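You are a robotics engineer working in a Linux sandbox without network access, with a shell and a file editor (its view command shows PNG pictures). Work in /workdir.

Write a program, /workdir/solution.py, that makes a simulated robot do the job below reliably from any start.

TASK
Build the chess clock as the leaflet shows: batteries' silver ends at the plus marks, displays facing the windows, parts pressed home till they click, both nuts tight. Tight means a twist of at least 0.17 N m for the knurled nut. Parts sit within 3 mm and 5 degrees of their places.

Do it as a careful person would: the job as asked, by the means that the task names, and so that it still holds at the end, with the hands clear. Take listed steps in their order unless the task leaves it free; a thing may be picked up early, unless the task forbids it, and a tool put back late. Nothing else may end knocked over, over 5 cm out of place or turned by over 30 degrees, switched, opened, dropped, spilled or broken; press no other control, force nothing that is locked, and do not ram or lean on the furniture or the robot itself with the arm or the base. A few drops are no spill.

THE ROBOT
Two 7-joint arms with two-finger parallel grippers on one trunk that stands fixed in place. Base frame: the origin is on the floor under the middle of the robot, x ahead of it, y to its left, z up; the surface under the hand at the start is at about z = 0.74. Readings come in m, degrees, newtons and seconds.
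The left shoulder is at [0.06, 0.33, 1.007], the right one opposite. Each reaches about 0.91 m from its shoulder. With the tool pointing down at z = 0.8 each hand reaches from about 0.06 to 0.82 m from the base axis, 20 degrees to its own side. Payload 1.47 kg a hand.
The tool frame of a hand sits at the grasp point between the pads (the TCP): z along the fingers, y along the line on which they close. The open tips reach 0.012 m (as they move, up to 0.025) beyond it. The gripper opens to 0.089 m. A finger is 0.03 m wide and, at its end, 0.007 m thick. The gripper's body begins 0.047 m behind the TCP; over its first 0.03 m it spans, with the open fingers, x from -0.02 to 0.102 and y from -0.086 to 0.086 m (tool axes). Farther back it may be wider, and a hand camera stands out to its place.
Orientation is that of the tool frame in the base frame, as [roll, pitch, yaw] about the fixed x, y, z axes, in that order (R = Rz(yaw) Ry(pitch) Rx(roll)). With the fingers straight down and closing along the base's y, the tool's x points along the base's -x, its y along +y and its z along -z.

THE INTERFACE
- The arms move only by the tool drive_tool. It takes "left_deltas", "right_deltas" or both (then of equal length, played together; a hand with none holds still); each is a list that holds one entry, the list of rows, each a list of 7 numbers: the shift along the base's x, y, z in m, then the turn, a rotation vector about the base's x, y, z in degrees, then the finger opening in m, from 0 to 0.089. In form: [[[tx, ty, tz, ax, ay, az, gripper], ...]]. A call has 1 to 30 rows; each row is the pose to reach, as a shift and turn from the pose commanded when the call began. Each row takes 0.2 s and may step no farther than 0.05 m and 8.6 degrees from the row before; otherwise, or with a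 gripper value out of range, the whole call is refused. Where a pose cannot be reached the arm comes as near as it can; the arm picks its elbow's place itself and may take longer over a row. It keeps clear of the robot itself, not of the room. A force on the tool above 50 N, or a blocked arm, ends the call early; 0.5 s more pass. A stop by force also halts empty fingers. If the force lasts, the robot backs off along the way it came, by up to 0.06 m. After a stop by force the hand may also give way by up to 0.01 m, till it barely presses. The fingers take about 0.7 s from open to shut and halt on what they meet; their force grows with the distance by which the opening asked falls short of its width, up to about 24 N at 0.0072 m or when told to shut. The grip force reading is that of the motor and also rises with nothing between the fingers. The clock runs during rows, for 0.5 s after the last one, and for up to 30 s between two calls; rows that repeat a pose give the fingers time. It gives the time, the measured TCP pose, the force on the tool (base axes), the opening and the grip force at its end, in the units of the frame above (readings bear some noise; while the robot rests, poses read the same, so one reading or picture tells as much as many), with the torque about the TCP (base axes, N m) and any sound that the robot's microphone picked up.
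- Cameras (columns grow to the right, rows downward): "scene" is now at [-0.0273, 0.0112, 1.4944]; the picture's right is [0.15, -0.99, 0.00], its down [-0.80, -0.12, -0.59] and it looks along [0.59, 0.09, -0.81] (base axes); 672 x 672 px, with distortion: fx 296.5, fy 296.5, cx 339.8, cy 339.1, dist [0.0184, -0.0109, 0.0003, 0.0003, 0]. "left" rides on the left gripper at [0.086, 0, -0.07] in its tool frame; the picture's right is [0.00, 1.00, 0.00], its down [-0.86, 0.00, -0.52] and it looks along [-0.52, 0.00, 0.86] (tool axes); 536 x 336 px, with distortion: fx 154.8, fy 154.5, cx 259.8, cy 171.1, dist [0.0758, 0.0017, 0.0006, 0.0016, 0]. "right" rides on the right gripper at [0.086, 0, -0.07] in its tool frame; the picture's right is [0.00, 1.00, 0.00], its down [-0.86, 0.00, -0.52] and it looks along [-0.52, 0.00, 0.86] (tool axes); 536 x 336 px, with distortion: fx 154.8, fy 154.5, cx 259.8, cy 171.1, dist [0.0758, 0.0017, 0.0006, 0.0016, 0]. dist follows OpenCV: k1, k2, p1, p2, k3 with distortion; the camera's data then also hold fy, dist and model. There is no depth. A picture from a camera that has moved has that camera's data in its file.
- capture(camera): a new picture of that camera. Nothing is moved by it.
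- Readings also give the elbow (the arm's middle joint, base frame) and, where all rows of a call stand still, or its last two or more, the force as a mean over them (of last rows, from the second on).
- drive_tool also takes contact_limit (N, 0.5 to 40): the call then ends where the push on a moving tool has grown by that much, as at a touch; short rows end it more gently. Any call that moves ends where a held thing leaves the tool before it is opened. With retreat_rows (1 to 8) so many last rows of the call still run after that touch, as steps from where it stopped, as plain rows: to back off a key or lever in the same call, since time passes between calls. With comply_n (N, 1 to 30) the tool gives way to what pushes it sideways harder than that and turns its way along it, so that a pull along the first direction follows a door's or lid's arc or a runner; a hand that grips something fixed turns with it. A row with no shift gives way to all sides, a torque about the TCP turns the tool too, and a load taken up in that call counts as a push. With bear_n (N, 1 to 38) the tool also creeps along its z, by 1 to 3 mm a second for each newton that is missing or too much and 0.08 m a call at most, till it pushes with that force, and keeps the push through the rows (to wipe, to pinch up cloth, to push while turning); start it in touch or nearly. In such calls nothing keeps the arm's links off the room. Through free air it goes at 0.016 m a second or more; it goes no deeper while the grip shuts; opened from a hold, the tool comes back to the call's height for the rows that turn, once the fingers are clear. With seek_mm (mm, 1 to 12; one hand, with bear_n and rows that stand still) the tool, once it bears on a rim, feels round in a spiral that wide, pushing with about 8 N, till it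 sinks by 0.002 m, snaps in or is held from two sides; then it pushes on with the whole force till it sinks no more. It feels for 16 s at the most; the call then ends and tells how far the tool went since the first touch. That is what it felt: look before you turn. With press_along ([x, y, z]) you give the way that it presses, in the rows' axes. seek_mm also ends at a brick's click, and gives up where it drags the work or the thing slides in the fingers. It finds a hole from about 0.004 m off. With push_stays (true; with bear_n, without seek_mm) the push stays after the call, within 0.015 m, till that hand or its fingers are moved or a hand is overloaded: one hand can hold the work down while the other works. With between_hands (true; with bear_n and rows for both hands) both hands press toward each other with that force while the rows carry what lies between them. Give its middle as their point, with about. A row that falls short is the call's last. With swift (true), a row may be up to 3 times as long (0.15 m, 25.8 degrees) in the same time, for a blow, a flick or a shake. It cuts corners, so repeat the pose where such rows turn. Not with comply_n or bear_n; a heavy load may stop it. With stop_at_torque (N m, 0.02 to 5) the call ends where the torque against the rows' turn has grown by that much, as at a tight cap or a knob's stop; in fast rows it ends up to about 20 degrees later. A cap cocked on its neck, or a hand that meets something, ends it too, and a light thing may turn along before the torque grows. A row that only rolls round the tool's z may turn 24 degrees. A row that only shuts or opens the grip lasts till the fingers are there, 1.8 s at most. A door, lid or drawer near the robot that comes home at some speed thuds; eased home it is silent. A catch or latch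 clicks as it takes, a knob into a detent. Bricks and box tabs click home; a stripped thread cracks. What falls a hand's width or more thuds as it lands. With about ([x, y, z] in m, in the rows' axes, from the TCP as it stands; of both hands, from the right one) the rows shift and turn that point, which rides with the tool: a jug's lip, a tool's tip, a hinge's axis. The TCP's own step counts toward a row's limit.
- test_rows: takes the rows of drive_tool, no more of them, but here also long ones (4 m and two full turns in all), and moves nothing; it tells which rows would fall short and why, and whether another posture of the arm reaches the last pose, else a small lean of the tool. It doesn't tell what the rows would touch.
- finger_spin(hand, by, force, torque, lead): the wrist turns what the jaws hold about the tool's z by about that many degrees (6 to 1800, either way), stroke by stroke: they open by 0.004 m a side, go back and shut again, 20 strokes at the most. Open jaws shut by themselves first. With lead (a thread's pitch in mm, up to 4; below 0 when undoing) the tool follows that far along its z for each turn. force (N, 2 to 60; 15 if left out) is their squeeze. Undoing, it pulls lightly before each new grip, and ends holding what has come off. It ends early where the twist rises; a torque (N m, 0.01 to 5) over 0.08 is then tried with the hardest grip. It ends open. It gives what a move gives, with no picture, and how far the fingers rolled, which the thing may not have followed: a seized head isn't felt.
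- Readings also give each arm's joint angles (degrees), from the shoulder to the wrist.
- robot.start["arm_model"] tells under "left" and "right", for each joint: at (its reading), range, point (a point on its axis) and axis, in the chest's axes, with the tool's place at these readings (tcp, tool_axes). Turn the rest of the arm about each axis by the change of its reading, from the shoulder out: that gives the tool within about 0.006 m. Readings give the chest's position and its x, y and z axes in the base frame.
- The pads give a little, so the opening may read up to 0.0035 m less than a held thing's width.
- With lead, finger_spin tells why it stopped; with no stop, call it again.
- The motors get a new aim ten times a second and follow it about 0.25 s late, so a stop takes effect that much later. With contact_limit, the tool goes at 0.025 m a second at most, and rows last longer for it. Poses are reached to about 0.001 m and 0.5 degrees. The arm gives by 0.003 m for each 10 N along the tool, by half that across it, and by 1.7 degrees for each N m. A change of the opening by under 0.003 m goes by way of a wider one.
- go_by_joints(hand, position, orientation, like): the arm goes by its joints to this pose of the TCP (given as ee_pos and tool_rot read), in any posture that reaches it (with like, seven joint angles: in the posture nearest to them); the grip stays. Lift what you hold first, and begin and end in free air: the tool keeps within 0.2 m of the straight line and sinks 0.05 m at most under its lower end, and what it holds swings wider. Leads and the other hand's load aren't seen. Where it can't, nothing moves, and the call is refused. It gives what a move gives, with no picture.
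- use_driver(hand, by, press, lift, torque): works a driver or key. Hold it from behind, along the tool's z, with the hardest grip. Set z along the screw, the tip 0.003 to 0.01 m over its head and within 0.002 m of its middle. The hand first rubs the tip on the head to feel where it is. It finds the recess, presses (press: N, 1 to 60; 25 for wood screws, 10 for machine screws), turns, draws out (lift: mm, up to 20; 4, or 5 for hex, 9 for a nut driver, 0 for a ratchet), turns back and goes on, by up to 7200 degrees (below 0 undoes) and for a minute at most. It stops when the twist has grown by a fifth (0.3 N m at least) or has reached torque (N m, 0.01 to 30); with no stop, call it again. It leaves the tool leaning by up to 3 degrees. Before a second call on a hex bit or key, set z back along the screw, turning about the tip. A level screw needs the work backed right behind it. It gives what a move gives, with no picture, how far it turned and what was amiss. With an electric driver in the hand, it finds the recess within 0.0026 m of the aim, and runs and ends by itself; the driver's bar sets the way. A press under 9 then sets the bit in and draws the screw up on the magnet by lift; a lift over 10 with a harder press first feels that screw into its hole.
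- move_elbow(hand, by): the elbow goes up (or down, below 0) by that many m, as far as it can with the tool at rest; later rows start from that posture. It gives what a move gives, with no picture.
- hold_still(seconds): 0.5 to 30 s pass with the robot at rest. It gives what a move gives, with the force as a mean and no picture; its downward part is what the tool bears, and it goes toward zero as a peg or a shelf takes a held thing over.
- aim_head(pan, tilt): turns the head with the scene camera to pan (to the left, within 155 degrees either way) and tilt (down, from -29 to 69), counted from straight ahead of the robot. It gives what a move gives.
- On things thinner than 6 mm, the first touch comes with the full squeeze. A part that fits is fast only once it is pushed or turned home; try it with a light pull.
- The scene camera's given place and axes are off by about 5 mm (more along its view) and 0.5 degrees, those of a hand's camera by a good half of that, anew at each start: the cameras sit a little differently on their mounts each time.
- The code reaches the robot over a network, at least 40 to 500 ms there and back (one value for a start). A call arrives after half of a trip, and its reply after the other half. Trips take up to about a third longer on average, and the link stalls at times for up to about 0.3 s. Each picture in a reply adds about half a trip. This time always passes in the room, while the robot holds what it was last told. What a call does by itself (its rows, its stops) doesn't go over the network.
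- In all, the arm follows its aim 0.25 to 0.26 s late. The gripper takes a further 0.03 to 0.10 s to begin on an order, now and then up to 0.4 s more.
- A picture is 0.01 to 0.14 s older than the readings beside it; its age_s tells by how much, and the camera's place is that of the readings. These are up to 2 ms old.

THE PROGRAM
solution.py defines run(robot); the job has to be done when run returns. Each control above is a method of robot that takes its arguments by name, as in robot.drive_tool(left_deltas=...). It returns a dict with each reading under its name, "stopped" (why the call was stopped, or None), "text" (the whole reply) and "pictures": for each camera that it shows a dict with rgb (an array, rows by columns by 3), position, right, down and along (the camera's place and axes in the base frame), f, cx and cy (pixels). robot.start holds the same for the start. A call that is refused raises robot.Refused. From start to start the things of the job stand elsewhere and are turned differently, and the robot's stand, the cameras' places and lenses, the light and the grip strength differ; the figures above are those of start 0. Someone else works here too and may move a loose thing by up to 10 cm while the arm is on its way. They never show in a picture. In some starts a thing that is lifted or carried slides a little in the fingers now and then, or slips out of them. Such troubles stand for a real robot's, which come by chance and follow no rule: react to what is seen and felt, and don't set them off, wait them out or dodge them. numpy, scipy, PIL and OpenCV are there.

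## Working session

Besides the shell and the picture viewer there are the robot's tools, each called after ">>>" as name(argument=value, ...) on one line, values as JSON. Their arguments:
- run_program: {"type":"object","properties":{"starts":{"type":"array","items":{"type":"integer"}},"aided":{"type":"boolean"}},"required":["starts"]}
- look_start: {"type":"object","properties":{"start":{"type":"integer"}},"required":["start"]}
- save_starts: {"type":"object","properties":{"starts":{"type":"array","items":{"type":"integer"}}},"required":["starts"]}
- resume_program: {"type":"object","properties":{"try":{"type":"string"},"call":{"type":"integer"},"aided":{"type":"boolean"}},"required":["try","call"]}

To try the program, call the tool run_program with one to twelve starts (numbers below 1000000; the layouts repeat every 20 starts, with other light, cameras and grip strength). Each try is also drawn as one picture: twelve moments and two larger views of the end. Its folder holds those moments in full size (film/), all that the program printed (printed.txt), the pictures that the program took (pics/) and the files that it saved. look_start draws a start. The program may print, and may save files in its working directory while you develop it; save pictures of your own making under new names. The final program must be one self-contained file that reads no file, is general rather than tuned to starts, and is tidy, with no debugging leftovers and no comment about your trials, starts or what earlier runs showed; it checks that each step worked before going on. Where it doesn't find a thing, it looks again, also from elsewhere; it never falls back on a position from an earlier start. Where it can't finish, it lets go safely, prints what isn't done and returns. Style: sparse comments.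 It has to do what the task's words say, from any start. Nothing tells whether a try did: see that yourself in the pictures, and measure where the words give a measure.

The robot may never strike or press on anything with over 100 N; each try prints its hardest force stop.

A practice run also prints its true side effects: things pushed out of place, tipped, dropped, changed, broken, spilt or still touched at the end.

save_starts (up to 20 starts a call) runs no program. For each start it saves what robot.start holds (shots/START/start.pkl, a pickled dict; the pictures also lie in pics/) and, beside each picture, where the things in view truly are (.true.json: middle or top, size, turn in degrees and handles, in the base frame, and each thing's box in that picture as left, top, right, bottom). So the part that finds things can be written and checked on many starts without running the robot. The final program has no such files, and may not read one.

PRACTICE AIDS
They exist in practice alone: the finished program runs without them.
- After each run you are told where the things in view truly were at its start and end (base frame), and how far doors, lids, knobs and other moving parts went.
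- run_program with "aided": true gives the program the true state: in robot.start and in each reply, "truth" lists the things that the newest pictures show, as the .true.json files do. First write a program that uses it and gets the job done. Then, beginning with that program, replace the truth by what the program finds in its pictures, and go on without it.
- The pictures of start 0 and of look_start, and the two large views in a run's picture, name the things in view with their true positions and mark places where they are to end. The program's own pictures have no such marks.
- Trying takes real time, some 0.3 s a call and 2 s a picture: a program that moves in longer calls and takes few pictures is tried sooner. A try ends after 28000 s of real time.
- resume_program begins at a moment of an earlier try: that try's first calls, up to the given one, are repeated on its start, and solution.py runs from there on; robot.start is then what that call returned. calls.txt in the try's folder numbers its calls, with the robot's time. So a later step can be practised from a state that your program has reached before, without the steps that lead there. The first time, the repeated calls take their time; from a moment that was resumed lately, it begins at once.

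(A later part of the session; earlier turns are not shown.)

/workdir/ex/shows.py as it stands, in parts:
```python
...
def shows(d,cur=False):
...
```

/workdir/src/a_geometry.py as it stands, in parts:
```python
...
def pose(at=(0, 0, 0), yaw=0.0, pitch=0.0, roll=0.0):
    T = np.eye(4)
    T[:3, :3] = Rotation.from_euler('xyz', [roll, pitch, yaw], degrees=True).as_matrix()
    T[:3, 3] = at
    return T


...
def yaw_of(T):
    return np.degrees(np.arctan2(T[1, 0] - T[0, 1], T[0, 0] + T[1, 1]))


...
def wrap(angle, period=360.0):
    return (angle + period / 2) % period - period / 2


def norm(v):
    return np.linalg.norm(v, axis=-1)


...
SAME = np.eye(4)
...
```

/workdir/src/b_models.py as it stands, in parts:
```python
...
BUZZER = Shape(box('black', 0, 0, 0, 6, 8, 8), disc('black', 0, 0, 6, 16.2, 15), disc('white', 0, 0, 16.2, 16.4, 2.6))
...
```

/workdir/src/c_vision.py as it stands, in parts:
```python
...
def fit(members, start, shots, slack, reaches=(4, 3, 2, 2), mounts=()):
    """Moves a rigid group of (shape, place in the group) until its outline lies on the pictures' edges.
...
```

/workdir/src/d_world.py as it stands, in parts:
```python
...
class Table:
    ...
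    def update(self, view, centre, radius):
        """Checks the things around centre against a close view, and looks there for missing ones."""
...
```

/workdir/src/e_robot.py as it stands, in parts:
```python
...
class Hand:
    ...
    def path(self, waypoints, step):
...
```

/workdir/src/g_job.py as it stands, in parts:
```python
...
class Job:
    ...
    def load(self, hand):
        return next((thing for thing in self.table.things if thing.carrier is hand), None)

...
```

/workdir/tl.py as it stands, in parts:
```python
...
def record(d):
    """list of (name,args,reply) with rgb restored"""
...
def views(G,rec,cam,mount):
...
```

>>> run_program(starts=[1,3,4,5,0,7,8,12,15,16], aided=true)

```text
start 1: the program ran to its end; ended at 318 s after 128 calls; force stops 0; side effects: clk top is still touched; picture: runs/012_start1/film.png
truly, at the start (base frame, m): window panel middle [0.514, 0.148, 0.769], turned -95.0 degrees; long panel middle [0.563, 0.144, 0.769], turned -95.0 degrees; short panel middle [0.469, 0.205, 0.769], turned -95.0 degrees; short panel middle [0.459, 0.101, 0.769], turned -95.0 degrees; top panel middle [0.55, -0.535, 0.749], turned 76.0 degrees; timer module middle [0.4, -0.155, 0.747], turned -158.0 degrees; buzzer middle [0.362, -0.545, 0.748], turned -42.0 degrees; battery middle [0.318, 0.002, 0.747], turned 11.0 degrees; display module middle [0.363, 0.159, 0.762], turned -97.0 degrees; battery middle [0.398, 0.241, 0.747], turned -35.0 degrees; display module middle [0.352, 0.074, 0.762], turned -97.0 degrees; knurled nut middle [0.447, -0.316, 0.746], turned 159.0 degrees; knurled nut middle [0.403, -0.425, 0.746], turned -64.0 degrees; large button middle [0.41, -0.257, 0.748], turned -70.0 degrees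; large button middle [0.328, -0.197, 0.748], turned 125.0 degrees; small button middle [0.593, -0.223, 0.748], turned 136.0 degrees
truly, at the end (base frame, m): window panel middle [0.514, 0.148, 0.769], turned -95.0 degrees; long panel middle [0.563, 0.144, 0.769], turned -95.0 degrees; short panel middle [0.469, 0.205, 0.769], turned -95.0 degrees; short panel middle [0.459, 0.101, 0.769], turned -95.0 degrees; top panel middle [0.315, -0.585, 0.977], turned 135.0 degrees; timer module middle [0.4, -0.155, 0.747], turned -158.0 degrees; battery middle [0.318, 0.002, 0.747], turned 11.0 degrees; display module middle [0.363, 0.159, 0.762], turned -97.0 degrees; battery middle [0.398, 0.241, 0.747], turned -35.0 degrees; display module middle [0.352, 0.074, 0.762], turned -97.0 degrees; knurled nut middle [0.447, -0.316, 0.746], turned 159.0 degrees; knurled nut middle [0.403, -0.425, 0.746], turned -64.0 degrees; large button middle [0.41, -0.257, 0.748], turned -70.0 degrees; large button middle [0.328, -0.197, 0.748], turned 125.0 degrees; small button middle [0.593, -0.223, 0.748], turned 136.0 degrees; small button middle [0.639, -0.149, 0.748], turned 64.0 degrees
TROUBLE top panel: the board is not where it was
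NOT DONE top panel

start 3: the program ran to its end; ended at 353 s after 139 calls; force stops 0; side effects: clk top is still touched; picture: runs/012_start3/film.png
truly, at the start (base frame, m): window panel middle [0.576, 0.32, 0.769], turned -72.0 degrees; long panel middle [0.623, 0.336, 0.769], turned -72.0 degrees; short panel middle [0.512, 0.353, 0.769], turned -72.0 degrees; short panel middle [0.545, 0.255, 0.769], turned -72.0 degrees; top panel middle [0.566, -0.152, 0.749], turned -173.0 degrees; timer module middle [0.449, -0.002, 0.747], turned 129.0 degrees; buzzer middle [0.372, -0.416, 0.748], turned -46.0 degrees; battery middle [0.355, 0.474, 0.747], turned -32.0 degrees; display module middle [0.356, 0.276, 0.762], turned -95.0 degrees; battery middle [0.439, 0.159, 0.747], turned 164.0 degrees; display module middle [0.349, 0.191, 0.762], turned -95.0 degrees; knurled nut middle [0.39, -0.276, 0.746], turned -179.0 degrees; knurled nut middle [0.38, -0.113, 0.746], turned 152.0 degrees; large button middle [0.395, 0.007, 0.748], turned -20.0 degrees; large button middle [0.449, -0.344, 0.748], turned 81.0 degrees; small button middle [0.378, -0.321, 0.748], turned -140.0 degrees
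truly, at the end (base frame, m): window panel middle [0.576, 0.32, 0.769], turned -72.0 degrees; long panel middle [0.623, 0.336, 0.769], turned -72.0 degrees; short panel middle [0.512, 0.353, 0.769], turned -72.0 degrees; short panel middle [0.545, 0.255, 0.769], turned -72.0 degrees; top panel middle [0.315, -0.584, 0.971], turned 135.0 degrees; timer module middle [0.449, -0.002, 0.747], turned 129.0 degrees; buzzer middle [0.372, -0.416, 0.748], turned -46.0 degrees; battery middle [0.355, 0.474, 0.747], turned -32.0 degrees; display module middle [0.356, 0.276, 0.762], turned -95.0 degrees; battery middle [0.439, 0.159, 0.747], turned 164.0 degrees; display module middle [0.349, 0.191, 0.762], turned -95.0 degrees; knurled nut middle [0.39, -0.276, 0.746], turned -179.0 degrees; knurled nut middle [0.38, -0.113, 0.746], turned 152.0 degrees; large button middle [0.395, 0.007, 0.748], turned -20.0 degrees; large button middle [0.449, -0.344, 0.748], turned 81.0 degrees; small button middle [0.378, -0.321, 0.748], turned -140.0 degrees
TROUBLE top panel: the board is not where it was
NOT DONE top panel

start 4: the program ran to its end; ended at 398 s after 142 calls; force stops 0; side effects: clk top is still touched; picture: runs/012_start4/film.png
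truly, at the start (base frame, m): window panel middle [0.603, 0.34, 0.769], turned -128.0 degrees; long panel middle [0.642, 0.309, 0.769], turned -128.0 degrees; short panel middle [0.595, 0.412, 0.769], turned -128.0 degrees; short panel middle [0.531, 0.33, 0.769], turned -128.0 degrees; top panel middle [0.549, -0.284, 0.749], turned -176.0 degrees; timer module middle [0.453, 0.194, 0.747], turned -83.0 degrees; buzzer middle [0.485, -0.033, 0.748], turned 95.0 degrees; battery middle [0.38, 0.569, 0.747], turned 25.0 degrees; display module middle [0.391, 0.309, 0.762], turned -89.0 degrees; battery middle [0.328, 0.275, 0.747], turned -51.0 degrees; display module middle [0.392, 0.223, 0.762], turned -89.0 degrees; knurled nut middle [0.376, -0.043, 0.746], turned -54.0 degrees; knurled nut middle [0.477, -0.074, 0.746], turned 57.0 degrees; large button middle [0.617, -0.08, 0.748], turned 128.0 degrees; large button middle [0.572, -0.134, 0.748], turned -77.0 degrees; small button middle [0.45, 0.123, 0.748], turned 20.0 degrees
truly, at the end (base frame, m): window panel middle [0.603, 0.34, 0.769], turned -128.0 degrees; long panel middle [0.642, 0.309, 0.769], turned -128.0 degrees; short panel middle [0.595, 0.412, 0.769], turned -128.0 degrees; short panel middle [0.531, 0.33, 0.769], turned -128.0 degrees; top panel middle [0.313, -0.584, 0.978], turned 135.0 degrees; timer module middle [0.453, 0.194, 0.747], turned -83.0 degrees; buzzer middle [0.485, -0.033, 0.748], turned 95.0 degrees; battery middle [0.38, 0.569, 0.747], turned 25.0 degrees; display module middle [0.391, 0.309, 0.762], turned -89.0 degrees; battery middle [0.328, 0.275, 0.747], turned -51.0 degrees; display module middle [0.392, 0.223, 0.762], turned -89.0 degrees; knurled nut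 middle [0.376, -0.043, 0.746], turned -54.0 degrees; knurled nut middle [0.477, -0.074, 0.746], turned 57.0 degrees; large button middle [0.617, -0.08, 0.748], turned 128.0 degrees; large button middle [0.572, -0.134, 0.748], turned -77.0 degrees; small button middle [0.45, 0.123, 0.748], turned 20.0 degrees
TROUBLE top panel: the board is not where it was
NOT DONE top panel

start 5: the program ran to its end; ended at 336 s after 144 calls; force stops 0; side effects: clk top is still touched; picture: runs/012_start5/film.png
truly, at the start (base frame, m): window panel middle [0.659, 0.201, 0.769], turned -81.0 degrees; long panel middle [0.709, 0.208, 0.769], turned -81.0 degrees; short panel middle [0.602, 0.245, 0.769], turned -81.0 degrees; short panel middle [0.618, 0.142, 0.769], turned -81.0 degrees; top panel middle [0.687, -0.358, 0.749], turned 11.0 degrees; timer module middle [0.483, -0.109, 0.747], turned 10.0 degrees; buzzer middle [0.54, -0.158, 0.748], turned -34.0 degrees; battery middle [0.548, 0.216, 0.747], turned 85.0 degrees; display module middle [0.462, 0.127, 0.762], turned -102.0 degrees; battery middle [0.713, 0.032, 0.747], turned 46.0 degrees; display module middle [0.444, 0.043, 0.762], turned -102.0 degrees; knurled nut middle [0.533, -0.412, 0.746], turned 3.0 degrees; knurled nut middle [0.593, -0.493, 0.746], turned 5.0 degrees; large button middle [0.638, -0.253, 0.748], turned -179.0 degrees; large button middle [0.446, -0.434, 0.748], turned 155.0 degrees; small button middle [0.483, -0.288, 0.748], turned 11.0 degrees
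truly, at the end (base frame, m): window panel middle [0.659, 0.201, 0.769], turned -81.0 degrees; long panel middle [0.709, 0.208, 0.769], turned -81.0 degrees; short panel middle [0.602, 0.245, 0.769], turned -81.0 degrees; short panel middle [0.618, 0.142, 0.769], turned -81.0 degrees; top panel middle [0.311, -0.583, 0.979], turned -45.0 degrees; timer module middle [0.483, -0.109, 0.747], turned 10.0 degrees; buzzer middle [0.54, -0.158, 0.748], turned -34.0 degrees; battery middle [0.548, 0.216, 0.747], turned 85.0 degrees; display module middle [0.462, 0.127, 0.762], turned -102.0 degrees; battery middle [0.713, 0.032, 0.747], turned 46.0 degrees; display module middle [0.444, 0.043, 0.762], turned -102.0 degrees; knurled nut middle [0.533, -0.412, 0.746], turned 3.0 degrees; knurled nut middle [0.593, -0.493, 0.746], turned 5.0 degrees; large button middle [0.638, -0.253, 0.748], turned -179.0 degrees; large button middle [0.446, -0.434, 0.748], turned 155.0 degrees; small button middle [0.483, -0.288, 0.748], turned 11.0 degrees
TROUBLE top panel: the board is not where it was
NOT DONE top panel

start 0: the program ran to its end; ended at 429 s after 175 calls; force stops 0; side effects: clk buzzer is still touched; picture: runs/012_start0/film.png
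truly, at the start (base frame, m): window panel middle [0.575, 0.405, 0.769], turned -106.0 degrees; long panel middle [0.623, 0.391, 0.769], turned -106.0 degrees; short panel middle [0.541, 0.469, 0.769], turned -106.0 degrees; short panel middle [0.512, 0.369, 0.769], turned -106.0 degrees; top panel middle [0.553, -0.177, 0.749], turned -131.0 degrees; timer module middle [0.602, -0.32, 0.747], turned -145.0 degrees; buzzer middle [0.41, 0.296, 0.748], turned -109.0 degrees; battery middle [0.399, 0.242, 0.747], turned -91.0 degrees; display module middle [0.332, 0.336, 0.762], turned -96.0 degrees; battery middle [0.414, 0.557, 0.747], turned 112.0 degrees; display module middle [0.323, 0.251, 0.762], turned -96.0 degrees; knurled nut middle [0.38, -0.126, 0.746], turned -55.0 degrees; knurled nut middle [0.391, -0.344, 0.746], turned 54.0 degrees; large button middle [0.401, 0.083, 0.748], turned 116.0 degrees; large button middle [0.652, 0.122, 0.748], turned -139.0 degrees; small button middle [0.398, 0.014, 0.748], turned 22.0 degrees
truly, at the end (base frame, m): window panel middle [0.575, 0.405, 0.769], turned -106.0 degrees; long panel middle [0.623, 0.391, 0.769], turned -106.0 degrees; short panel middle [0.541, 0.469, 0.769], turned -106.0 degrees; short panel middle [0.512, 0.369, 0.769], turned -106.0 degrees; top panel middle [0.553, -0.177, 0.749], turned -131.0 degrees; timer module middle [0.602, -0.32, 0.747], turned -145.0 degrees; buzzer middle [0.311, 0.586, 0.979], turned -124.0 degrees; battery middle [0.399, 0.242, 0.747], turned -91.0 degrees; display module middle [0.332, 0.336, 0.762], turned -96.0 degrees; battery middle [0.414, 0.557, 0.747], turned 112.0 degrees; display module middle [0.323, 0.251, 0.762], turned -96.0 degrees;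 knurled nut middle [0.38, -0.126, 0.746], turned -55.0 degrees; knurled nut middle [0.391, -0.344, 0.746], turned 54.0 degrees; large button middle [0.401, 0.083, 0.748], turned 116.0 degrees; large button middle [0.652, 0.122, 0.748], turned -139.0 degrees; small button middle [0.398, 0.014, 0.748], turned 22.0 degrees
TROUBLE buzzer: the board is not where it was
NOT DONE buzzer

start 7: the program ran to its end; ended at 356 s after 159 calls; force stops 0; side effects: clk buzzer is still touched; picture: runs/012_start7/film.png
truly, at the start (base frame, m): window panel middle [0.567, 0.214, 0.769], turned -92.0 degrees; long panel middle [0.617, 0.212, 0.769], turned -92.0 degrees; short panel middle [0.519, 0.267, 0.769], turned -92.0 degrees; short panel middle [0.515, 0.163, 0.769], turned -92.0 degrees; top panel middle [0.66, -0.273, 0.749], turned 64.0 degrees; timer module middle [0.472, -0.309, 0.747], turned 38.0 degrees; buzzer middle [0.709, -0.048, 0.748], turned 133.0 degrees; battery middle [0.677, 0.139, 0.747], turned 173.0 degrees; display module middle [0.432, 0.132, 0.762], turned -95.0 degrees; battery middle [0.741, 0.048, 0.747], turned -22.0 degrees; display module middle [0.425, 0.046, 0.762], turned -95.0 degrees; knurled nut middle [0.502, -0.413, 0.746], turned 119.0 degrees; knurled nut middle [0.413, -0.418, 0.746], turned 98.0 degrees; large button middle [0.663, 0.072, 0.748], turned 100.0 degrees; large button middle [0.724, -0.126, 0.748], turned -51.0 degrees; small button middle [0.47, -0.122, 0.748], turned 18.0 degrees
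truly, at the end (base frame, m): window panel middle [0.567, 0.214, 0.769], turned -92.0 degrees; long panel middle [0.617, 0.212, 0.769], turned -92.0 degrees; short panel middle [0.519, 0.267, 0.769], turned -92.0 degrees; short panel middle [0.515, 0.163, 0.769], turned -92.0 degrees; top panel middle [0.66, -0.273, 0.749], turned 64.0 degrees; timer module middle [0.472, -0.309, 0.747], turned 38.0 degrees; buzzer middle [0.308, -0.58, 0.975], turned 29.0 degrees; battery middle [0.677, 0.139, 0.747], turned 173.0 degrees; display module middle [0.432, 0.132, 0.762], turned -95.0 degrees; battery middle [0.741, 0.048, 0.747], turned -22.0 degrees; display module middle [0.425, 0.046, 0.762], turned -95.0 degrees; knurled nut middle [0.502, -0.413, 0.746], turned 119.0 degrees; knurled nut middle [0.413, -0.418, 0.746], turned 98.0 degrees; large button middle [0.663, 0.072, 0.748], turned 100.0 degrees; large button middle [0.724, -0.126, 0.748], turned -51.0 degrees; small button middle [0.47, -0.122, 0.748], turned 18.0 degrees
TROUBLE buzzer: the board is not where it was
NOT DONE buzzer

start 8: the program ran to its end; ended at 763 s after 317 calls; force stops 1, the hardest at 63 N; side effects: clk cell1 is still touched; picture: runs/012_start8/film.png
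truly, at the start (base frame, m): window panel middle [0.585, 0.204, 0.769], turned -74.0 degrees; long panel middle [0.633, 0.218, 0.769], turned -74.0 degrees; short panel middle [0.523, 0.241, 0.769], turned -74.0 degrees; short panel middle [0.551, 0.141, 0.769], turned -74.0 degrees; top panel middle [0.582, -0.334, 0.749], turned -92.0 degrees; timer module middle [0.69, -0.303, 0.747], turned -48.0 degrees; buzzer middle [0.387, -0.407, 0.748], turned 78.0 degrees; battery middle [0.45, 0.385, 0.747], turned 109.0 degrees; display module middle [0.342, 0.139, 0.762], turned -81.0 degrees; battery middle [0.453, 0.077, 0.747], turned -123.0 degrees; display module middle [0.356, 0.054, 0.762], turned -81.0 degrees; knurled nut middle [0.477, -0.334, 0.746], turned -44.0 degrees; knurled nut middle [0.469, -0.425, 0.746], turned -121.0 degrees; large button middle [0.401, -0.308, 0.748], turned 91.0 degrees; large button middle [0.593, -0.521, 0.748], turned -8.0 degrees; small button middle [0.685, -0.168, 0.748], turned 123.0 degrees
truly, at the end (base frame, m): window panel middle [0.585, 0.204, 0.769], turned -74.0 degrees; long panel middle [0.633, 0.218, 0.769], turned -74.0 degrees; short panel middle [0.523, 0.241, 0.769], turned -74.0 degrees; short panel middle [0.551, 0.141, 0.769], turned -74.0 degrees; top panel middle [0.582, -0.334, 0.749], turned -92.0 degrees; timer module middle [0.517, -0.016, 0.76], turned -5.0 degrees; buzzer middle [0.401, -0.061, 0.748], turned -12.0 degrees; battery middle [0.45, 0.385, 0.747], turned 109.0 degrees; display module middle [0.342, 0.139, 0.762], turned -81.0 degrees; battery middle [0.319, 0.59, 0.975], turned 45.0 degrees; display module middle [0.356, 0.054, 0.762], turned -81.0 degrees; knurled nut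 middle [0.477, -0.334, 0.746], turned -44.0 degrees; knurled nut middle [0.469, -0.425, 0.746], turned -121.0 degrees; large button middle [0.401, -0.308, 0.748], turned 91.0 degrees; large button middle [0.593, -0.521, 0.748], turned -8.0 degrees; small button middle [0.685, -0.168, 0.748], turned 123.0 degrees
   [315] drive_ l {} F[0.9, 0.9, -0.2] w0.014 stops so far: 1, the hardest at 63 N
   [316] drive_ l {} F[-0.2, 0.2, -0.5] w0.014 stops so far: 1, the hardest at 63 N

start 12: the program ran to its end; ended at 447 s after 172 calls; force stops 0; side effects: clk buzzer is still touched; picture: runs/012_start12/film.png
truly, at the start (base frame, m): window panel middle [0.751, 0.28, 0.769], turned -85.0 degrees; long panel middle [0.8, 0.284, 0.769], turned -85.0 degrees; short panel middle [0.696, 0.328, 0.769], turned -85.0 degrees; short panel middle [0.705, 0.224, 0.769], turned -85.0 degrees; top panel middle [0.696, -0.398, 0.749], turned -88.0 degrees; timer module middle [0.754, -0.048, 0.747], turned -83.0 degrees; buzzer middle [0.508, -0.3, 0.748], turned 31.0 degrees; battery middle [0.469, 0.262, 0.747], turned -177.0 degrees; display module middle [0.529, 0.194, 0.762], turned -82.0 degrees; battery middle [0.591, 0.355, 0.747], turned 145.0 degrees; display module middle [0.541, 0.109, 0.762], turned -82.0 degrees; knurled nut middle [0.49, -0.357, 0.746], turned 30.0 degrees; knurled nut middle [0.54, -0.357, 0.746], turned -82.0 degrees; large button middle [0.558, -0.522, 0.748], turned -106.0 degrees; large button middle [0.509, -0.004, 0.748], turned -39.0 degrees; small button middle [0.543, -0.101, 0.748], turned 42.0 degrees
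truly, at the end (base frame, m): window panel middle [0.751, 0.28, 0.769], turned -85.0 degrees; long panel middle [0.8, 0.284, 0.769], turned -85.0 degrees; short panel middle [0.696, 0.328, 0.769], turned -85.0 degrees; short panel middle [0.705, 0.224, 0.769], turned -85.0 degrees; top panel middle [0.696, -0.398, 0.749], turned -88.0 degrees; timer module middle [0.754, -0.048, 0.747], turned -83.0 degrees; buzzer middle [0.315, -0.587, 0.973], turned -18.0 degrees; battery middle [0.469, 0.262, 0.747], turned -177.0 degrees; display module middle [0.529, 0.194, 0.762], turned -82.0 degrees; battery middle [0.591, 0.355, 0.747], turned 145.0 degrees; display module middle [0.541, 0.109, 0.762], turned -82.0 degrees; knurled nut middle [0.49, -0.357, 0.746], turned 30.0 degrees; knurled nut middle [0.54, -0.357, 0.746], turned -82.0 degrees; large button middle [0.558, -0.522, 0.748], turned -106.0 degrees; large button middle [0.509, -0.004, 0.748], turned -39.0 degrees; small button middle [0.543, -0.101, 0.748], turned 42.0 degrees
TROUBLE buzzer: the board is not where it was
NOT DONE buzzer

start 15: the program ran to its end; ended at 390 s after 176 calls; force stops 0; side effects: clk buzzer is still touched; picture: runs/012_start15/film.png
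truly, at the start (base frame, m): window panel middle [0.489, 0.19, 0.769], turned -72.0 degrees; long panel middle [0.536, 0.206, 0.769], turned -72.0 degrees; short panel middle [0.425, 0.224, 0.769], turned -72.0 degrees; short panel middle [0.458, 0.125, 0.769], turned -72.0 degrees; top panel middle [0.609, -0.201, 0.749], turned 89.0 degrees; timer module middle [0.372, -0.103, 0.747], turned 82.0 degrees; buzzer middle [0.613, -0.429, 0.748], turned -3.0 degrees; battery middle [0.535, 0.38, 0.747], turned 109.0 degrees; display module middle [0.344, 0.166, 0.762], turned -88.0 degrees; battery middle [0.326, -0.002, 0.747], turned -51.0 degrees; display module middle [0.347, 0.08, 0.762], turned -88.0 degrees; knurled nut middle [0.351, -0.343, 0.746], turned 161.0 degrees; knurled nut middle [0.305, -0.345, 0.746], turned 9.0 degrees; large button middle [0.619, -0.341, 0.748], turned 111.0 degrees; large button middle [0.494, -0.354, 0.748], turned -159.0 degrees; small button middle [0.301, -0.185, 0.748], turned 98.0 degrees
truly, at the end (base frame, m): window panel middle [0.489, 0.19, 0.769], turned -72.0 degrees; long panel middle [0.536, 0.206, 0.769], turned -72.0 degrees; short panel middle [0.425, 0.224, 0.769], turned -72.0 degrees; short panel middle [0.458, 0.125, 0.769], turned -72.0 degrees; top panel middle [0.609, -0.201, 0.749], turned 89.0 degrees; timer module middle [0.372, -0.103, 0.747], turned 82.0 degrees; buzzer middle [0.314, -0.584, 0.975], turned -77.0 degrees; battery middle [0.535, 0.38, 0.747], turned 109.0 degrees; display module middle [0.344, 0.166, 0.762], turned -88.0 degrees; battery middle [0.326, -0.002, 0.747], turned -51.0 degrees; display module middle [0.347, 0.08, 0.762], turned -88.0 degrees; knurled nut middle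 [0.351, -0.343, 0.746], turned 161.0 degrees; knurled nut middle [0.305, -0.345, 0.746], turned 9.0 degrees; large button middle [0.619, -0.341, 0.748], turned 111.0 degrees; large button middle [0.494, -0.354, 0.748], turned -159.0 degrees; small button middle [0.301, -0.185, 0.748], turned 98.0 degrees
TROUBLE buzzer: the board is not where it was
NOT DONE buzzer

start 16: the program ran to its end; ended at 422 s after 175 calls; force stops 0; side effects: clk buzzer is still touched; picture: runs/012_start16/film.png
truly, at the start (base frame, m): window panel middle [0.613, 0.314, 0.769], turned -108.0 degrees; long panel middle [0.661, 0.299, 0.769], turned -108.0 degrees; short panel middle [0.581, 0.379, 0.769], turned -108.0 degrees; short panel middle [0.55, 0.28, 0.769], turned -108.0 degrees; top panel middle [0.638, -0.184, 0.749], turned -112.0 degrees; timer module middle [0.707, 0.11, 0.747], turned -151.0 degrees; buzzer middle [0.53, -0.455, 0.748], turned 172.0 degrees; battery middle [0.383, 0.231, 0.747], turned -87.0 degrees; display module middle [0.453, 0.222, 0.762], turned -72.0 degrees; battery middle [0.441, 0.462, 0.747], turned -12.0 degrees; display module middle [0.479, 0.14, 0.762], turned -72.0 degrees; knurled nut middle [0.373, -0.251, 0.746], turned 1.0 degrees; knurled nut middle [0.439, -0.148, 0.746], turned -12.0 degrees; large button middle [0.448, -0.29, 0.748], turned -134.0 degrees; large button middle [0.518, -0.113, 0.748], turned -124.0 degrees; small button middle [0.511, -0.061, 0.748], turned -28.0 degrees
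truly, at the end (base frame, m): window panel middle [0.613, 0.314, 0.769], turned -108.0 degrees; long panel middle [0.661, 0.299, 0.769], turned -108.0 degrees; short panel middle [0.581, 0.379, 0.769], turned -108.0 degrees; short panel middle [0.55, 0.28, 0.769], turned -108.0 degrees; top panel middle [0.638, -0.184, 0.749], turned -112.0 degrees; timer module middle [0.707, 0.11, 0.747], turned -151.0 degrees; buzzer middle [0.317, -0.584, 0.974], turned 144.0 degrees; battery middle [0.383, 0.231, 0.747], turned -87.0 degrees; display module middle [0.453, 0.222, 0.762], turned -72.0 degrees; battery middle [0.441, 0.462, 0.747], turned -12.0 degrees; display module middle [0.479, 0.14, 0.762], turned -72.0 degrees; knurled nut middle [0.373, -0.251, 0.746], turned 1.0 degrees; knurled nut middle [0.439, -0.148, 0.746], turned -12.0 degrees; large button middle [0.448, -0.29, 0.748], turned -134.0 degrees; large button middle [0.518, -0.113, 0.748], turned -124.0 degrees; small button middle [0.511, -0.061, 0.748], turned -28.0 degrees
TROUBLE buzzer: the board is not where it was
NOT DONE buzzer
```

```bash
cd /workdir; mkdir -p keep/012 && cp -r runs/012_* keep/012/; grep -h -B1 "board is not" runs/012_*/log.txt | grep track | cut -c1-70 | head -30; sed -n '/PLAN/,$p' runs/012_start15/log.txt | head -20 | cut -c1-170; sed -n '/PLAN/,$p' runs/012_start3/log.txt | head -12 | cut -c1-170
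```

```text
[87] track board -1.0 0.86 1075 0.07 -0.08 0.00 0.00 0.00 0.05
[108] track board -1.0 0.88 1061 0.15 -0.02 0.00 0.00 0.00 -0.01
[129] track board -1.0 0.87 1068 0.00 0.05 0.00 0.00 0.00 0.04
[150] track board -1.0 0.85 1028 -0.10 -0.27 0.00 0.00 0.00 0.04
[171] track board -1.0 0.87 1064 -0.27 0.06 0.00 0.00 0.00 0.04
[88] track board 0.4 0.08 38 -32.75 -21.40 0.00 0.00 0.00 -0.54
[106] track board 0.4 0.11 47 -34.62 -18.84 0.00 0.00 0.00 -0.04
[124] track board 0.4 0.06 49 -34.10 -17.23 0.00 0.00 0.00 -0.54
[85] track board -1.0 0.9 1070 0.27 -0.07 0.00 0.00 0.00 -0.06
[105] track board 0.36 0.31 1125 -0.26 -62.56 0.00 0.00 0.00 -0.06
[127] track board -1.0 0.88 1071 0.33 -0.28 0.00 0.00 0.00 -0.00
[148] track board -1.0 0.87 1098 0.08 -0.23 0.00 0.00 0.00 -0.01
[168] track board 0.4 0.27 1116 -0.04 -71.71 0.00 0.00 0.00 0.20
[90] track board 0.27 0.0 76 164.67 89.82 0.00 0.00 0.00 -0.41
[111] track board -1.0 0.84 1286 -0.09 -0.07 0.00 0.00 0.00 0.03
[132] track board -1.0 0.85 1278 -0.07 0.15 0.00 0.00 0.00 0.03
[153] track board -1.0 0.86 1254 0.29 -0.05 0.00 0.00 0.00 0.02
[173] track board -1.0 0.85 1340 -0.42 0.07 0.00 0.00 0.00 0.03
[89] track board -1.0 0.9 809 0.14 0.05 0.00 0.00 0.00 -0.03
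[110] track board -1.0 0.54 820 0.01 -0.94 0.00 0.00 0.00 0.12
[131] track board -1.0 0.9 805 -0.37 -0.32 0.00 0.00 0.00 -0.06
[150] track board 0.51 0.41 1045 -0.36 11.35 -0.00 0.00 0.00 -0.21
[171] track board -1.0 0.58 813 0.31 -1.26 0.00 0.00 0.00 0.10
[63] track board 0.4 0.0 55 -34.34 -20.39 0.00 0.00 0.00 1.51
[83] track board 0.4 0.04 26 -30.01 -21.00 0.00 0.00 0.00 -0.26
[103] track board 0.4 0.0 67 -36.45 -20.32 -0.00 0.00 0.00 0.72
[119] track board 0.4 0.0 68 -36.77 -21.25 0.00 0.00 0.00 -0.62
[135] track board 0.4 0.0 83 -37.60 -20.70 -0.00 0.00 0.00 -0.68
[62] track board 0.4 0.09 46 -35.01 -18.17 0.00 0.00 0.00 1.70
[81] track board 0.4 0.04 57 -35.20 -18.35 0.00 0.00 0.00 0.03
[57] PLAN buzzer 2.76 ('right', 0.031, array([  0.61,  -0.43,   0.77, 220.14,  -0.  ,   0.  ]), '0.00 0.00 32.48 -0.00 -180.00 -0.00')
[60] track buzzer 0.87 1.0 146 -0.24 -0.22 0.00 0.00 0.00 -0.05
[64]   settled 3 [ 0.2 -0.   1. ] [ 0.14 -0.04 -0.25]
   [65] drive_ r {'contact_limit': 5} F[0.0, 0.8, -0.3] w0.0306 
[66]   between 0.94 142 0.30 -0.06 0.00 0.00 0.00 -4.79
[70]   settled 3 [-0.3  0.2 -0.9] [ 0.14 -0.04  0.25]
[71] gripped buzzer 0.0151 [ 0.1548  0.2635 -0.9272] [-0.4, 0.5, 0.0]
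[73] hold buzzer 0.72 89 [-0.1  1.4  0.2] [-0.    0.01  0.  ] true-est [ 0.6 -1.2 -0.8]
[82]   shown 0.715 151 -0.54 -1.25 1.17 0.05 -0.42 -15.80
[82]   shown 0.651 166 -0.36 -1.38 1.21 -0.22 -0.55 33.82
[82]   shown 0.669 157 -0.56 -1.28 1.17 -0.29 -0.46 44.87
[82]   shown 0.84 156 -0.82 -1.42 1.13 -0.21 0.03 57.46
[82]   shown 0.833 156 -0.83 -1.40 1.13 -0.09 0.03 58.68
[82]   shown 0.782 147 -0.69 -1.30 1.15 -0.10 -0.21 63.68
[88] track board 0.79 0.87 1338 0.06 -0.20 0.00 0.00 0.00 -0.09
[88] hold buzzer 0.97 65 [0.  1.6 0.2] [-0.    0.01  0.  ] true-est [-0.5 -1.2  1. ]
[90] track board 0.27 0.0 76 164.67 89.82 0.00 0.00 0.00 -0.41
TROUBLE buzzer: the board is not where it was
[93]   option board 0.82 0.86 [ 0.481 -0.051]
[93] found board 0.84 [ 0.485 -0.051] 0 0
[52] PLAN top panel 1.47 ('right', 0.028, array([  0.57,  -0.15,   0.77, 167.8 ,  -0.  ,   0.  ]), '0.00 0.00 31.92 -0.00 -180.00 -0.00')
[54] track top panel 0.89 1.0 367 0.45 -0.11 0.00 0.00 0.00 0.00
[56]   settled 1 [-0.1 -0.6  0.3] [0.1  0.01 0.05]
   [57] drive_ r {'contact_limit': 5} F[-0.9, 0.0, -0.3] w0.0281 
[58]   between 0.99 337 0.11 0.13 0.00 0.00 0.00 0.03
[59] gripped top panel 0.014 [-0.0853 -0.8361 -0.2408] [0.4, 0.1, 0.9]
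[61] hold top panel 0.95 365 [0.1 0.1 0.1] [ 0.01 -0.02  0.3 ] true-est [ 0.2 -0.6 -0.6]
[63] track board 0.4 0.0 55 -34.34 -20.39 0.00 0.00 0.00 1.51
TROUBLE top panel: the board is not where it was
[66] looked [ 0.5673 -0.0862] missing ['board']
[69]   option board 0.83 0.89 [0.532 0.047]
[69] found board 0.86 [0.536 0.05 ] 0 0
```

```bash
cd /workdir && W=220 ./lg runs/012_start8 'option\|  view\|track\|orient\|found\|looked\|shown\|settled\|^   .* w0.[0-9]* stops so far: 1, the hardest at 63 N$' | sed -n '/PLAN/,$p' | head -48
```

```text
[55] PLAN buzzer 2.57 ('right', 0.031, array([ 0.39, -0.41, 0.77, 179.13, 0. , 0. ]), '0.00 0.00 32.48 -0.00 -180.00 -0.00')
 [60] r {'cl': 5} F[0.6, -0.1, -0.1] w0.0307 
[61] between 0.97 147 0.16 0.25 0.00 0.00 0.00 -4.62
[62] gripped buzzer 0.0148 [-0.5088 0.0215 0.7854] [-0.3, 0.7, -0.4]
[64] hold buzzer 1.0 80 [0.2 0.5 0.2] [ 0. 0. -0.01] true-est [ 1. -0.2 -0.6]
[79] hold buzzer 0.97 62 [-1.2 1.1 -0.3] [ 0. 0.02 -0. ] true-est [-0.2 0.6 0.1]
TROUBLE buzzer: the board is not where it was
[85] hold buzzer 1.0 85 [0.4 0.2 0.4] [ 0. 0. -0.01] true-est [ 0.8 -0.1 -0.3]
 [99] r {} F[-1.3, -0.1, -0.7] w0.0 heard: thud | ST11 the held thing left the tool =meas
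TROUBLE buzzer: the right hand did not arrive: ST11 the held thing left the tool =meas
[99] LOST buzzer [ 0.5343 -0.025 0.8331]
[103] PLAN buzzer 3.3 ('right', 0.031, array([ 0.47, -0.12, 0.77, 153.72, -0. , 0. ]), '0.00 0.00 32.48 -0.00 -180.00 -0.00')
 [108] r {'cl': 5} F[-0.1, -0.9, -0.5] w0.031 
[109] between 0.72 71 0.70 -0.62 0.00 0.00 0.00 5.27
[110] gripped buzzer 0.015 [-0.9737 -1.1783 -0.2061] [-0.1, 0.5, -1.0]
[112] hold buzzer 0.53 79 [0.3 0.6 0.2] [ 0. -0.02 -0. ] true-est [-2.4 0.1 -0.3]
[127] hold buzzer 0.52 69 [-0.1 0.1 0. ] [-0. -0.02 -0. ] true-est [-3.2 0.8 0.2]
TROUBLE buzzer: the board is not where it was
[133] hold buzzer 0.54 82 [0. 0.9 0.1] [ 0. -0.02 -0. ] true-est [-2.7 0.3 -0.4]
[148] hold buzzer 0.28 61 [ 1.3 -1. 0.5] [-0. -0.01 -0.01] true-est [-0.5 1. 0.1]
[150] hold buzzer 0.3 54 [ 1.3 -0.2 0.4] [ 0. -0.02 -0. ] true-est [ 0.2 0.6 -0. ]
 [154] r {} F[-1.0, -0.6, -1.0] w0.015 stops so far: 1, the hardest at 63 N | ST2 the force on the tool passed its limit at 63 N (the readings are from after the stop) =meas
TROUBLE buzzer: the right hand did not arrive: ST2 the force on the tool passed its limit at 63 N (the readings are from after the stop) =meas
[156] hold buzzer 0.3 66 [1.7 0.1 0.7] [-0. -0. -0.] true-est [-0.3 0.1 -1.2]
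 [170] r {} F[0.2, -0.3, -0.1] w0.0 heard: thud | stops so far: 1, the hardest at 63 N | ST17 the held thing left the tool =meas
TROUBLE buzzer: the right hand did not arrive: ST17 the held thing left the tool =meas
[170] LOST buzzer [ 0.4617 -0.0202 0.9441]
NOT DONE buzzer
[171] PLAN timer 3.67 ('right', 0.032, array([ 0.68, -0.3 , 0.77, 129.65, 0. , 0. ]), '6.50 0.00 30.99 -0.00 -180.00 -0.00')
[179] between 0.81 228 0.09 0.01 0.00 0.00 0.00 0.62
[180] gripped timer 0.0159 [-0.2391 0.368 -0.225 ] [-0.2, 0.3, -0.1]
[182] hold timer 0.5 193 [-0.4 0.3 0.1] [0. 0.07 0.01] true-est [ 0.9 -0.2 -0.1]
[197] hold timer 0.55 179 [-0.9 1. -0.1] [0. 0.06 0.03] true-est [-0. -0. 0.8]
TROUBLE timer: the board is not where it was
[203] hold timer 0.54 145 [-0.7 1.2 -0.1] [0. 0.05 0.03] true-est [ 1.5 -0. 0.8]
[218] hold timer 0.52 184 [-1.2 0.9 -0.2] [-0. 0.07 0.01] true-est [0.7 0.7 0.6]
 [219] r {} F[-0.2, -0.6, 0.6] w0.0 stops so far: 1, the hardest at 63 N | ST7 the held thing left the tool =meas
TROUBLE timer: the right hand did not arrive: ST7 the held thing left the tool =meas
[219] LOST timer [ 0.5343 -0.0641 0.7733]
NOT DONE timer
[230] plus [-0.29 -0.36 nan -0.45 -0.37 -0.51 nan -0.82 -0.6 -0.72 -0.64 -0.64]
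[230] PLAN battery 8.78 ('left', 0.022, array([ 0.45, 0.08, 0.77, 89.53, 13.39, -8.76]), '8.93 -0.00 29.09 178.25 -0.00 -25.05')
[240] between 0.57 188 -0.59 -0.02 0.00 0.00 0.00 -0.31
[241] gripped battery 0.014 [-0.3748 0.0277 0.2015] [0.8, -0.5, 0.6]
[243] hold battery 0.64 106 [-0.7 0.3 0. ] [0. 0.05 0.03] true-est [ 0.4 -0.1 -0.2]
[245] hold battery 0.78 129 [-0.4 -0.2 -0. ] [-0. 0.11 -0.06] true-est [ 0.7 -0.7 0.2]
TROUBLE battery: the board is not where it was
[251] hold battery 0.65 118 [0.3 0.1 0.2] [-0. 0.09 -0. ] true-est [0.4 0. 0.1]
```

```bash
cd /workdir && cat > ex/slides.py <<'E'
import sys,pickle;sys.path[:0]=['/workdir']
import numpy as np
from scipy.spatial.transform import Rotation as R
def recs(d):
    f=open(d+'/record.pkl','rb')
    try:
        while True: yield pickle.load(f)
    except EOFError: pass
if __name__=='__main__':
  for d in sys.argv[1:]:
    st={};last={};out=[];tc=0;t0=0
    for i,(n,a,o) in enumerate(recs(d)):
        for h in('left','right'):
            if st.get(h+'_grip_force',0)>10 and st[h+'_width']>.002 and h+'_deltas' in a: tc+=o['t']-st['t']
        st.update(o)
        if o.get('stopped') and 'left the tool' in o['stopped']: out.append(f'{i}:DROP(t={o["t"]:.0f},carried {tc:.0f})')
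        if n!='capture':continue
        for h in('left','right'):
            if st[h+'_grip_force']<10 or st[h+'_width']<.002: last.pop(h,0);continue
            M=R.from_euler('xyz',st[h+'_tool_rot'],degrees=True).as_matrix()
            c=[((np.array(t['centre'])-st[h+'_ee_pos'])@M*1e3,t) for t in o.get('truth',[]) if 'centre' in t]
            c=[x for x in c if abs(x[0][1])<3 and np.linalg.norm(x[0]-[0,0,25])<55]
            if not c:continue
            p,t=c[0]
            if h not in last: last[h]=p
            elif np.linalg.norm(p-last[h])>1.6: out.append(f'{i}:{t["name"][:6]}{(p-last[h]).round(1)} tilt{t["tilt"]}');last[h]=p
    print(d.split('_')[-1],f'carried {tc:.0f}s',*out)
E
python3 ex/slides.py runs/012_* keep/010/*; grep -h "^\[15[0-4]\]\|^   \[15[0-4]\]" runs/012_start8/log.txt | cut -c1-150
```

```text
start0 carried 180s
start1 carried 75s
start12 carried 187s 151:buzzer[-0.3 -0.   1.8] tilt0 172:buzzer[0.4 0.1 1.7] tilt0
start15 carried 148s
start16 carried 174s
start3 carried 119s 89:top pa[-0.7 -0.3  8.4] tilt0
start4 carried 127s
start5 carried 130s
start7 carried 148s
start8 carried 345s 99:DROP(t=263,carried 62) 170:DROP(t=429,carried 159) 219:DROP(t=538,carried 224) 274:batter[ 0.6 -0.   1.7] tilt3
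start0 carried 228s 142:batter[-5.6  0.  13.5] tilt1 146:batter[  5.5  -0.2 -13.9] tilt1 204:long p[ 2.2 -0.2  3.1] tilt10 243:short [-1.2 -0.9 -2.5] tilt0 255:short [ 0.9  0.5 -1.7] tilt17 261:short [ 0.3 -0.6 -5.2] tilt43
start15 carried 186s 183:displa[-1.5  0.3 -5.1] tilt1
start8 carried 39s 95:DROP(t=239,carried 39)
[150] track board 0.58 0.46 1161 0.21 5.48 0.00 0.00 0.00 -0.05
[150] hold buzzer 0.3 54 [ 1.3 -0.2  0.4] [ 0.   -0.02 -0.  ] true-est [ 0.2  0.6 -0. ]
   [154] drive_ r {} F[-1.0, -0.6, -1.0] w0.015 stops so far: 1, the hardest at 63 N | stopped in row 2 (right hand): the force on the tool passed its
```

```bash
cd /workdir && export OMP_NUM_THREADS=1 && python3 ex/shows.py runs/012_start8,runs/012_start15 'buzzer' 60 122 6 250
```

```text
(no output)
```

View /workdir/v/a.png

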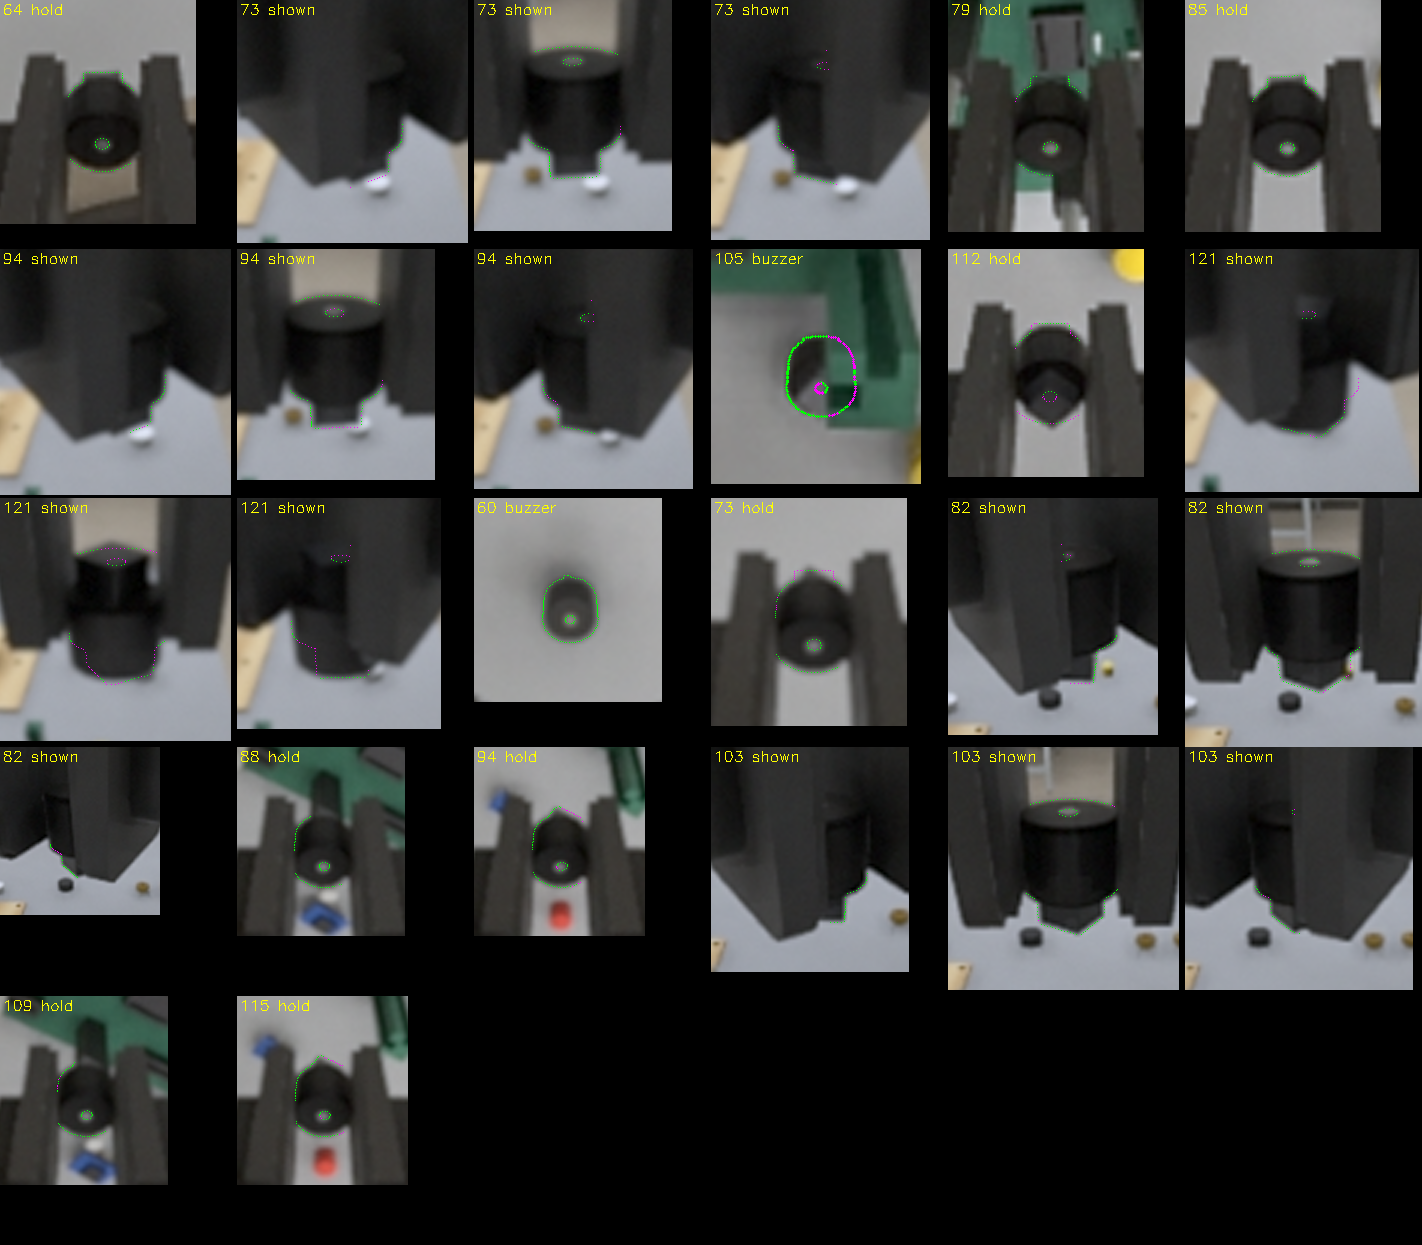

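```bash
cd /workdir && export OMP_NUM_THREADS=1 && cat > ex/t_buz.py <<'E'
import sys,glob;sys.path[:0]=['/workdir','/workdir/ex']
import tl,numpy as np,cv2,shows
for d in [f'keep/012/012_start{s}' for s in (0,7,8,12,15,16)]:
    G,out=shows.shows(d);rec=tl.record(d);globals().update({k:G[k] for k in 'fit pose SAME BUZZER yaw_of wrap View gripper'.split()})
    n,tag,v,b,o,_=[x for x in out if x[1]=='buzzer' and x[0]<[y[0] for y in out if y[1]=='hold'][0]][-1]
    h=[x for x in out if x[1]=='hold'][0]
    cam=list(rec[n][2]['pictures'])[0]
    m=[i for i in range(n+1,h[0]) if rec[i][0]=='capture'][0]
    v2=tl.views(G,rec[:m+1],cam,v.mount)[-1];v2.given[:3,3]+=v.given[:3,3]-rec[n][2]['pictures'][cam]['position']
    ty=lambda n:[t['yaw'] for t in rec[n][2]['truth'] if t['name']=='buzzer'][0]
    def run(T,shots,true,z=0):
        rs=[fit([(BUZZER,SAME)],T@pose(yaw=y),shots,np.array([.002,.002,z,0,0,30]),(2,2,2,2)) for y in range(0,90,15)]
        sc=[]
        for r in rs:
            e=[G['find_edges'](vv,[(BUZZER,r.pose)],oo,2) for vv,_,oo in shots];off=np.concatenate([x[2] for x in e]);sc.append(np.mean(np.minimum(off**2,1)))
        k=np.argsort(sc)
        return ' '.join(f'{wrap(yaw_of(rs[i].pose)-true,90):5.1f}({sc[i]:.3f})' for i in k[[0,1,5]])
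    print(d[-2:],round(wrap(ty(h[0])-yaw_of(h[3][0][1]),90)),'| table',run(b[0][1],[(v,SAME,o),(v2,SAME,o)],ty(m)),'| hand',run(h[3][0][1],[(h[2],SAME,h[4])],ty(h[0]),.001))
E
python3 ex/t_buz.py
```

```text
t0 11 | table   9.3(0.102)   1.8(0.103) -23.5(0.126) | hand   4.8(0.057)   2.3(0.060)  33.5(0.157)
t7 -16 | table  -6.7(0.151)  43.7(0.153)  30.9(0.160) | hand  -4.1(0.160)   0.8(0.160)  28.5(0.236)
t8 5 | table   1.5(0.096)   0.3(0.101) -35.5(0.134) | hand   1.4(0.085)   0.7(0.086) -34.0(0.258)
12 29 | table   9.2(0.104)   0.7(0.106)  44.2(0.140) | hand   4.2(0.081)   7.0(0.086) -38.7(0.265)
15 -33 | table -12.0(0.181)  -4.4(0.183) -38.1(0.225) | hand -11.8(0.184)   8.1(0.191)  19.0(0.244)
16 8 | table  -2.3(0.080)  -4.8(0.080)  10.0(0.110) | hand  -5.3(0.096)  -6.8(0.097) -38.2(0.217)
```

```bash
cd /workdir && export OMP_NUM_THREADS=1 && cat > ex/t_buz2.py <<'E'
import sys,glob;sys.path[:0]=['/workdir','/workdir/ex']
import tl,numpy as np,cv2,shows
for d in [f'keep/012/012_start{s}' for s in (0,7,8,12,15,16)]:
    G,out=shows.shows(d);rec=tl.record(d);globals().update({k:G[k] for k in 'fit pose SAME BUZZER yaw_of wrap View gripper'.split()})
    S=[x for x in out if x[1]=='shown' and x[5]==['buzzer']];res=[]
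    for n,tag,v,b,o,_ in S[1:6:3]:
        ty=[t['yaw'] for t in rec[n-2][2]['truth'] if t['name']=='buzzer'][0]
        rs=[fit([(BUZZER,SAME)],b[0][1]@pose(yaw=y+7),[(v,SAME,[])],np.array([.002,.001,.002,.5,.5,30]),(4,3,2,2,2)) for y in range(0,90,15)]
        sc=[np.mean(np.minimum(G['find_edges'](v,[(BUZZER,r.pose)],[],2)[2]**2,1)) for r in rs];k=np.argsort(sc)
        res.append(f'3v {wrap(yaw_of(b[0][1])-ty,90):.1f} 1v '+' '.join(f'{wrap(yaw_of(rs[i].pose)-ty,90):5.1f}({sc[i]:.2f} {rs[i].support:.2f})' for i in k[[0,1,2]]))
    print(d[-2:],' | '.join(res))
E
python3 ex/t_buz2.py
```

```text
t0 3v -1.5 1v  -2.9(0.25 0.86)  -1.7(0.25 0.85)  -2.3(0.25 0.85) | 3v -1.5 1v  -2.5(0.22 0.90)  -0.5(0.24 0.87)  -1.4(0.24 0.85)
t7 3v -1.7 1v   2.4(0.24 0.86)   1.4(0.24 0.85)   0.6(0.26 0.83) | 3v 1.0 1v   1.3(0.20 0.89)   2.6(0.20 0.90)   0.5(0.21 0.82)
t8 3v -0.4 1v  -0.3(0.23 0.88)  -0.7(0.24 0.86)  -0.3(0.24 0.88) | 3v -0.5 1v   0.2(0.24 0.95)  -0.5(0.26 0.93)  -1.6(0.28 0.79)
12 3v -1.7 1v  -5.0(0.24 0.88)  -3.0(0.24 0.87)  -0.5(0.24 0.85) | 3v 1.9 1v  -1.0(0.19 0.90)  -2.0(0.19 0.88)  -3.7(0.19 0.89)
15 3v 0.4 1v  -1.1(0.19 0.93)   2.2(0.20 0.92)   9.5(0.22 0.92) | 3v 2.1 1v   1.5(0.19 0.91)   0.5(0.19 0.90)  -0.6(0.20 0.88)
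16 3v -0.4 1v  -3.0(0.28 0.77)  -1.9(0.29 0.77)  -2.7(0.30 0.76) | 3v -0.6 1v  -2.1(0.19 0.87)  -1.3(0.19 0.87)  -1.2(0.21 0.86)
```

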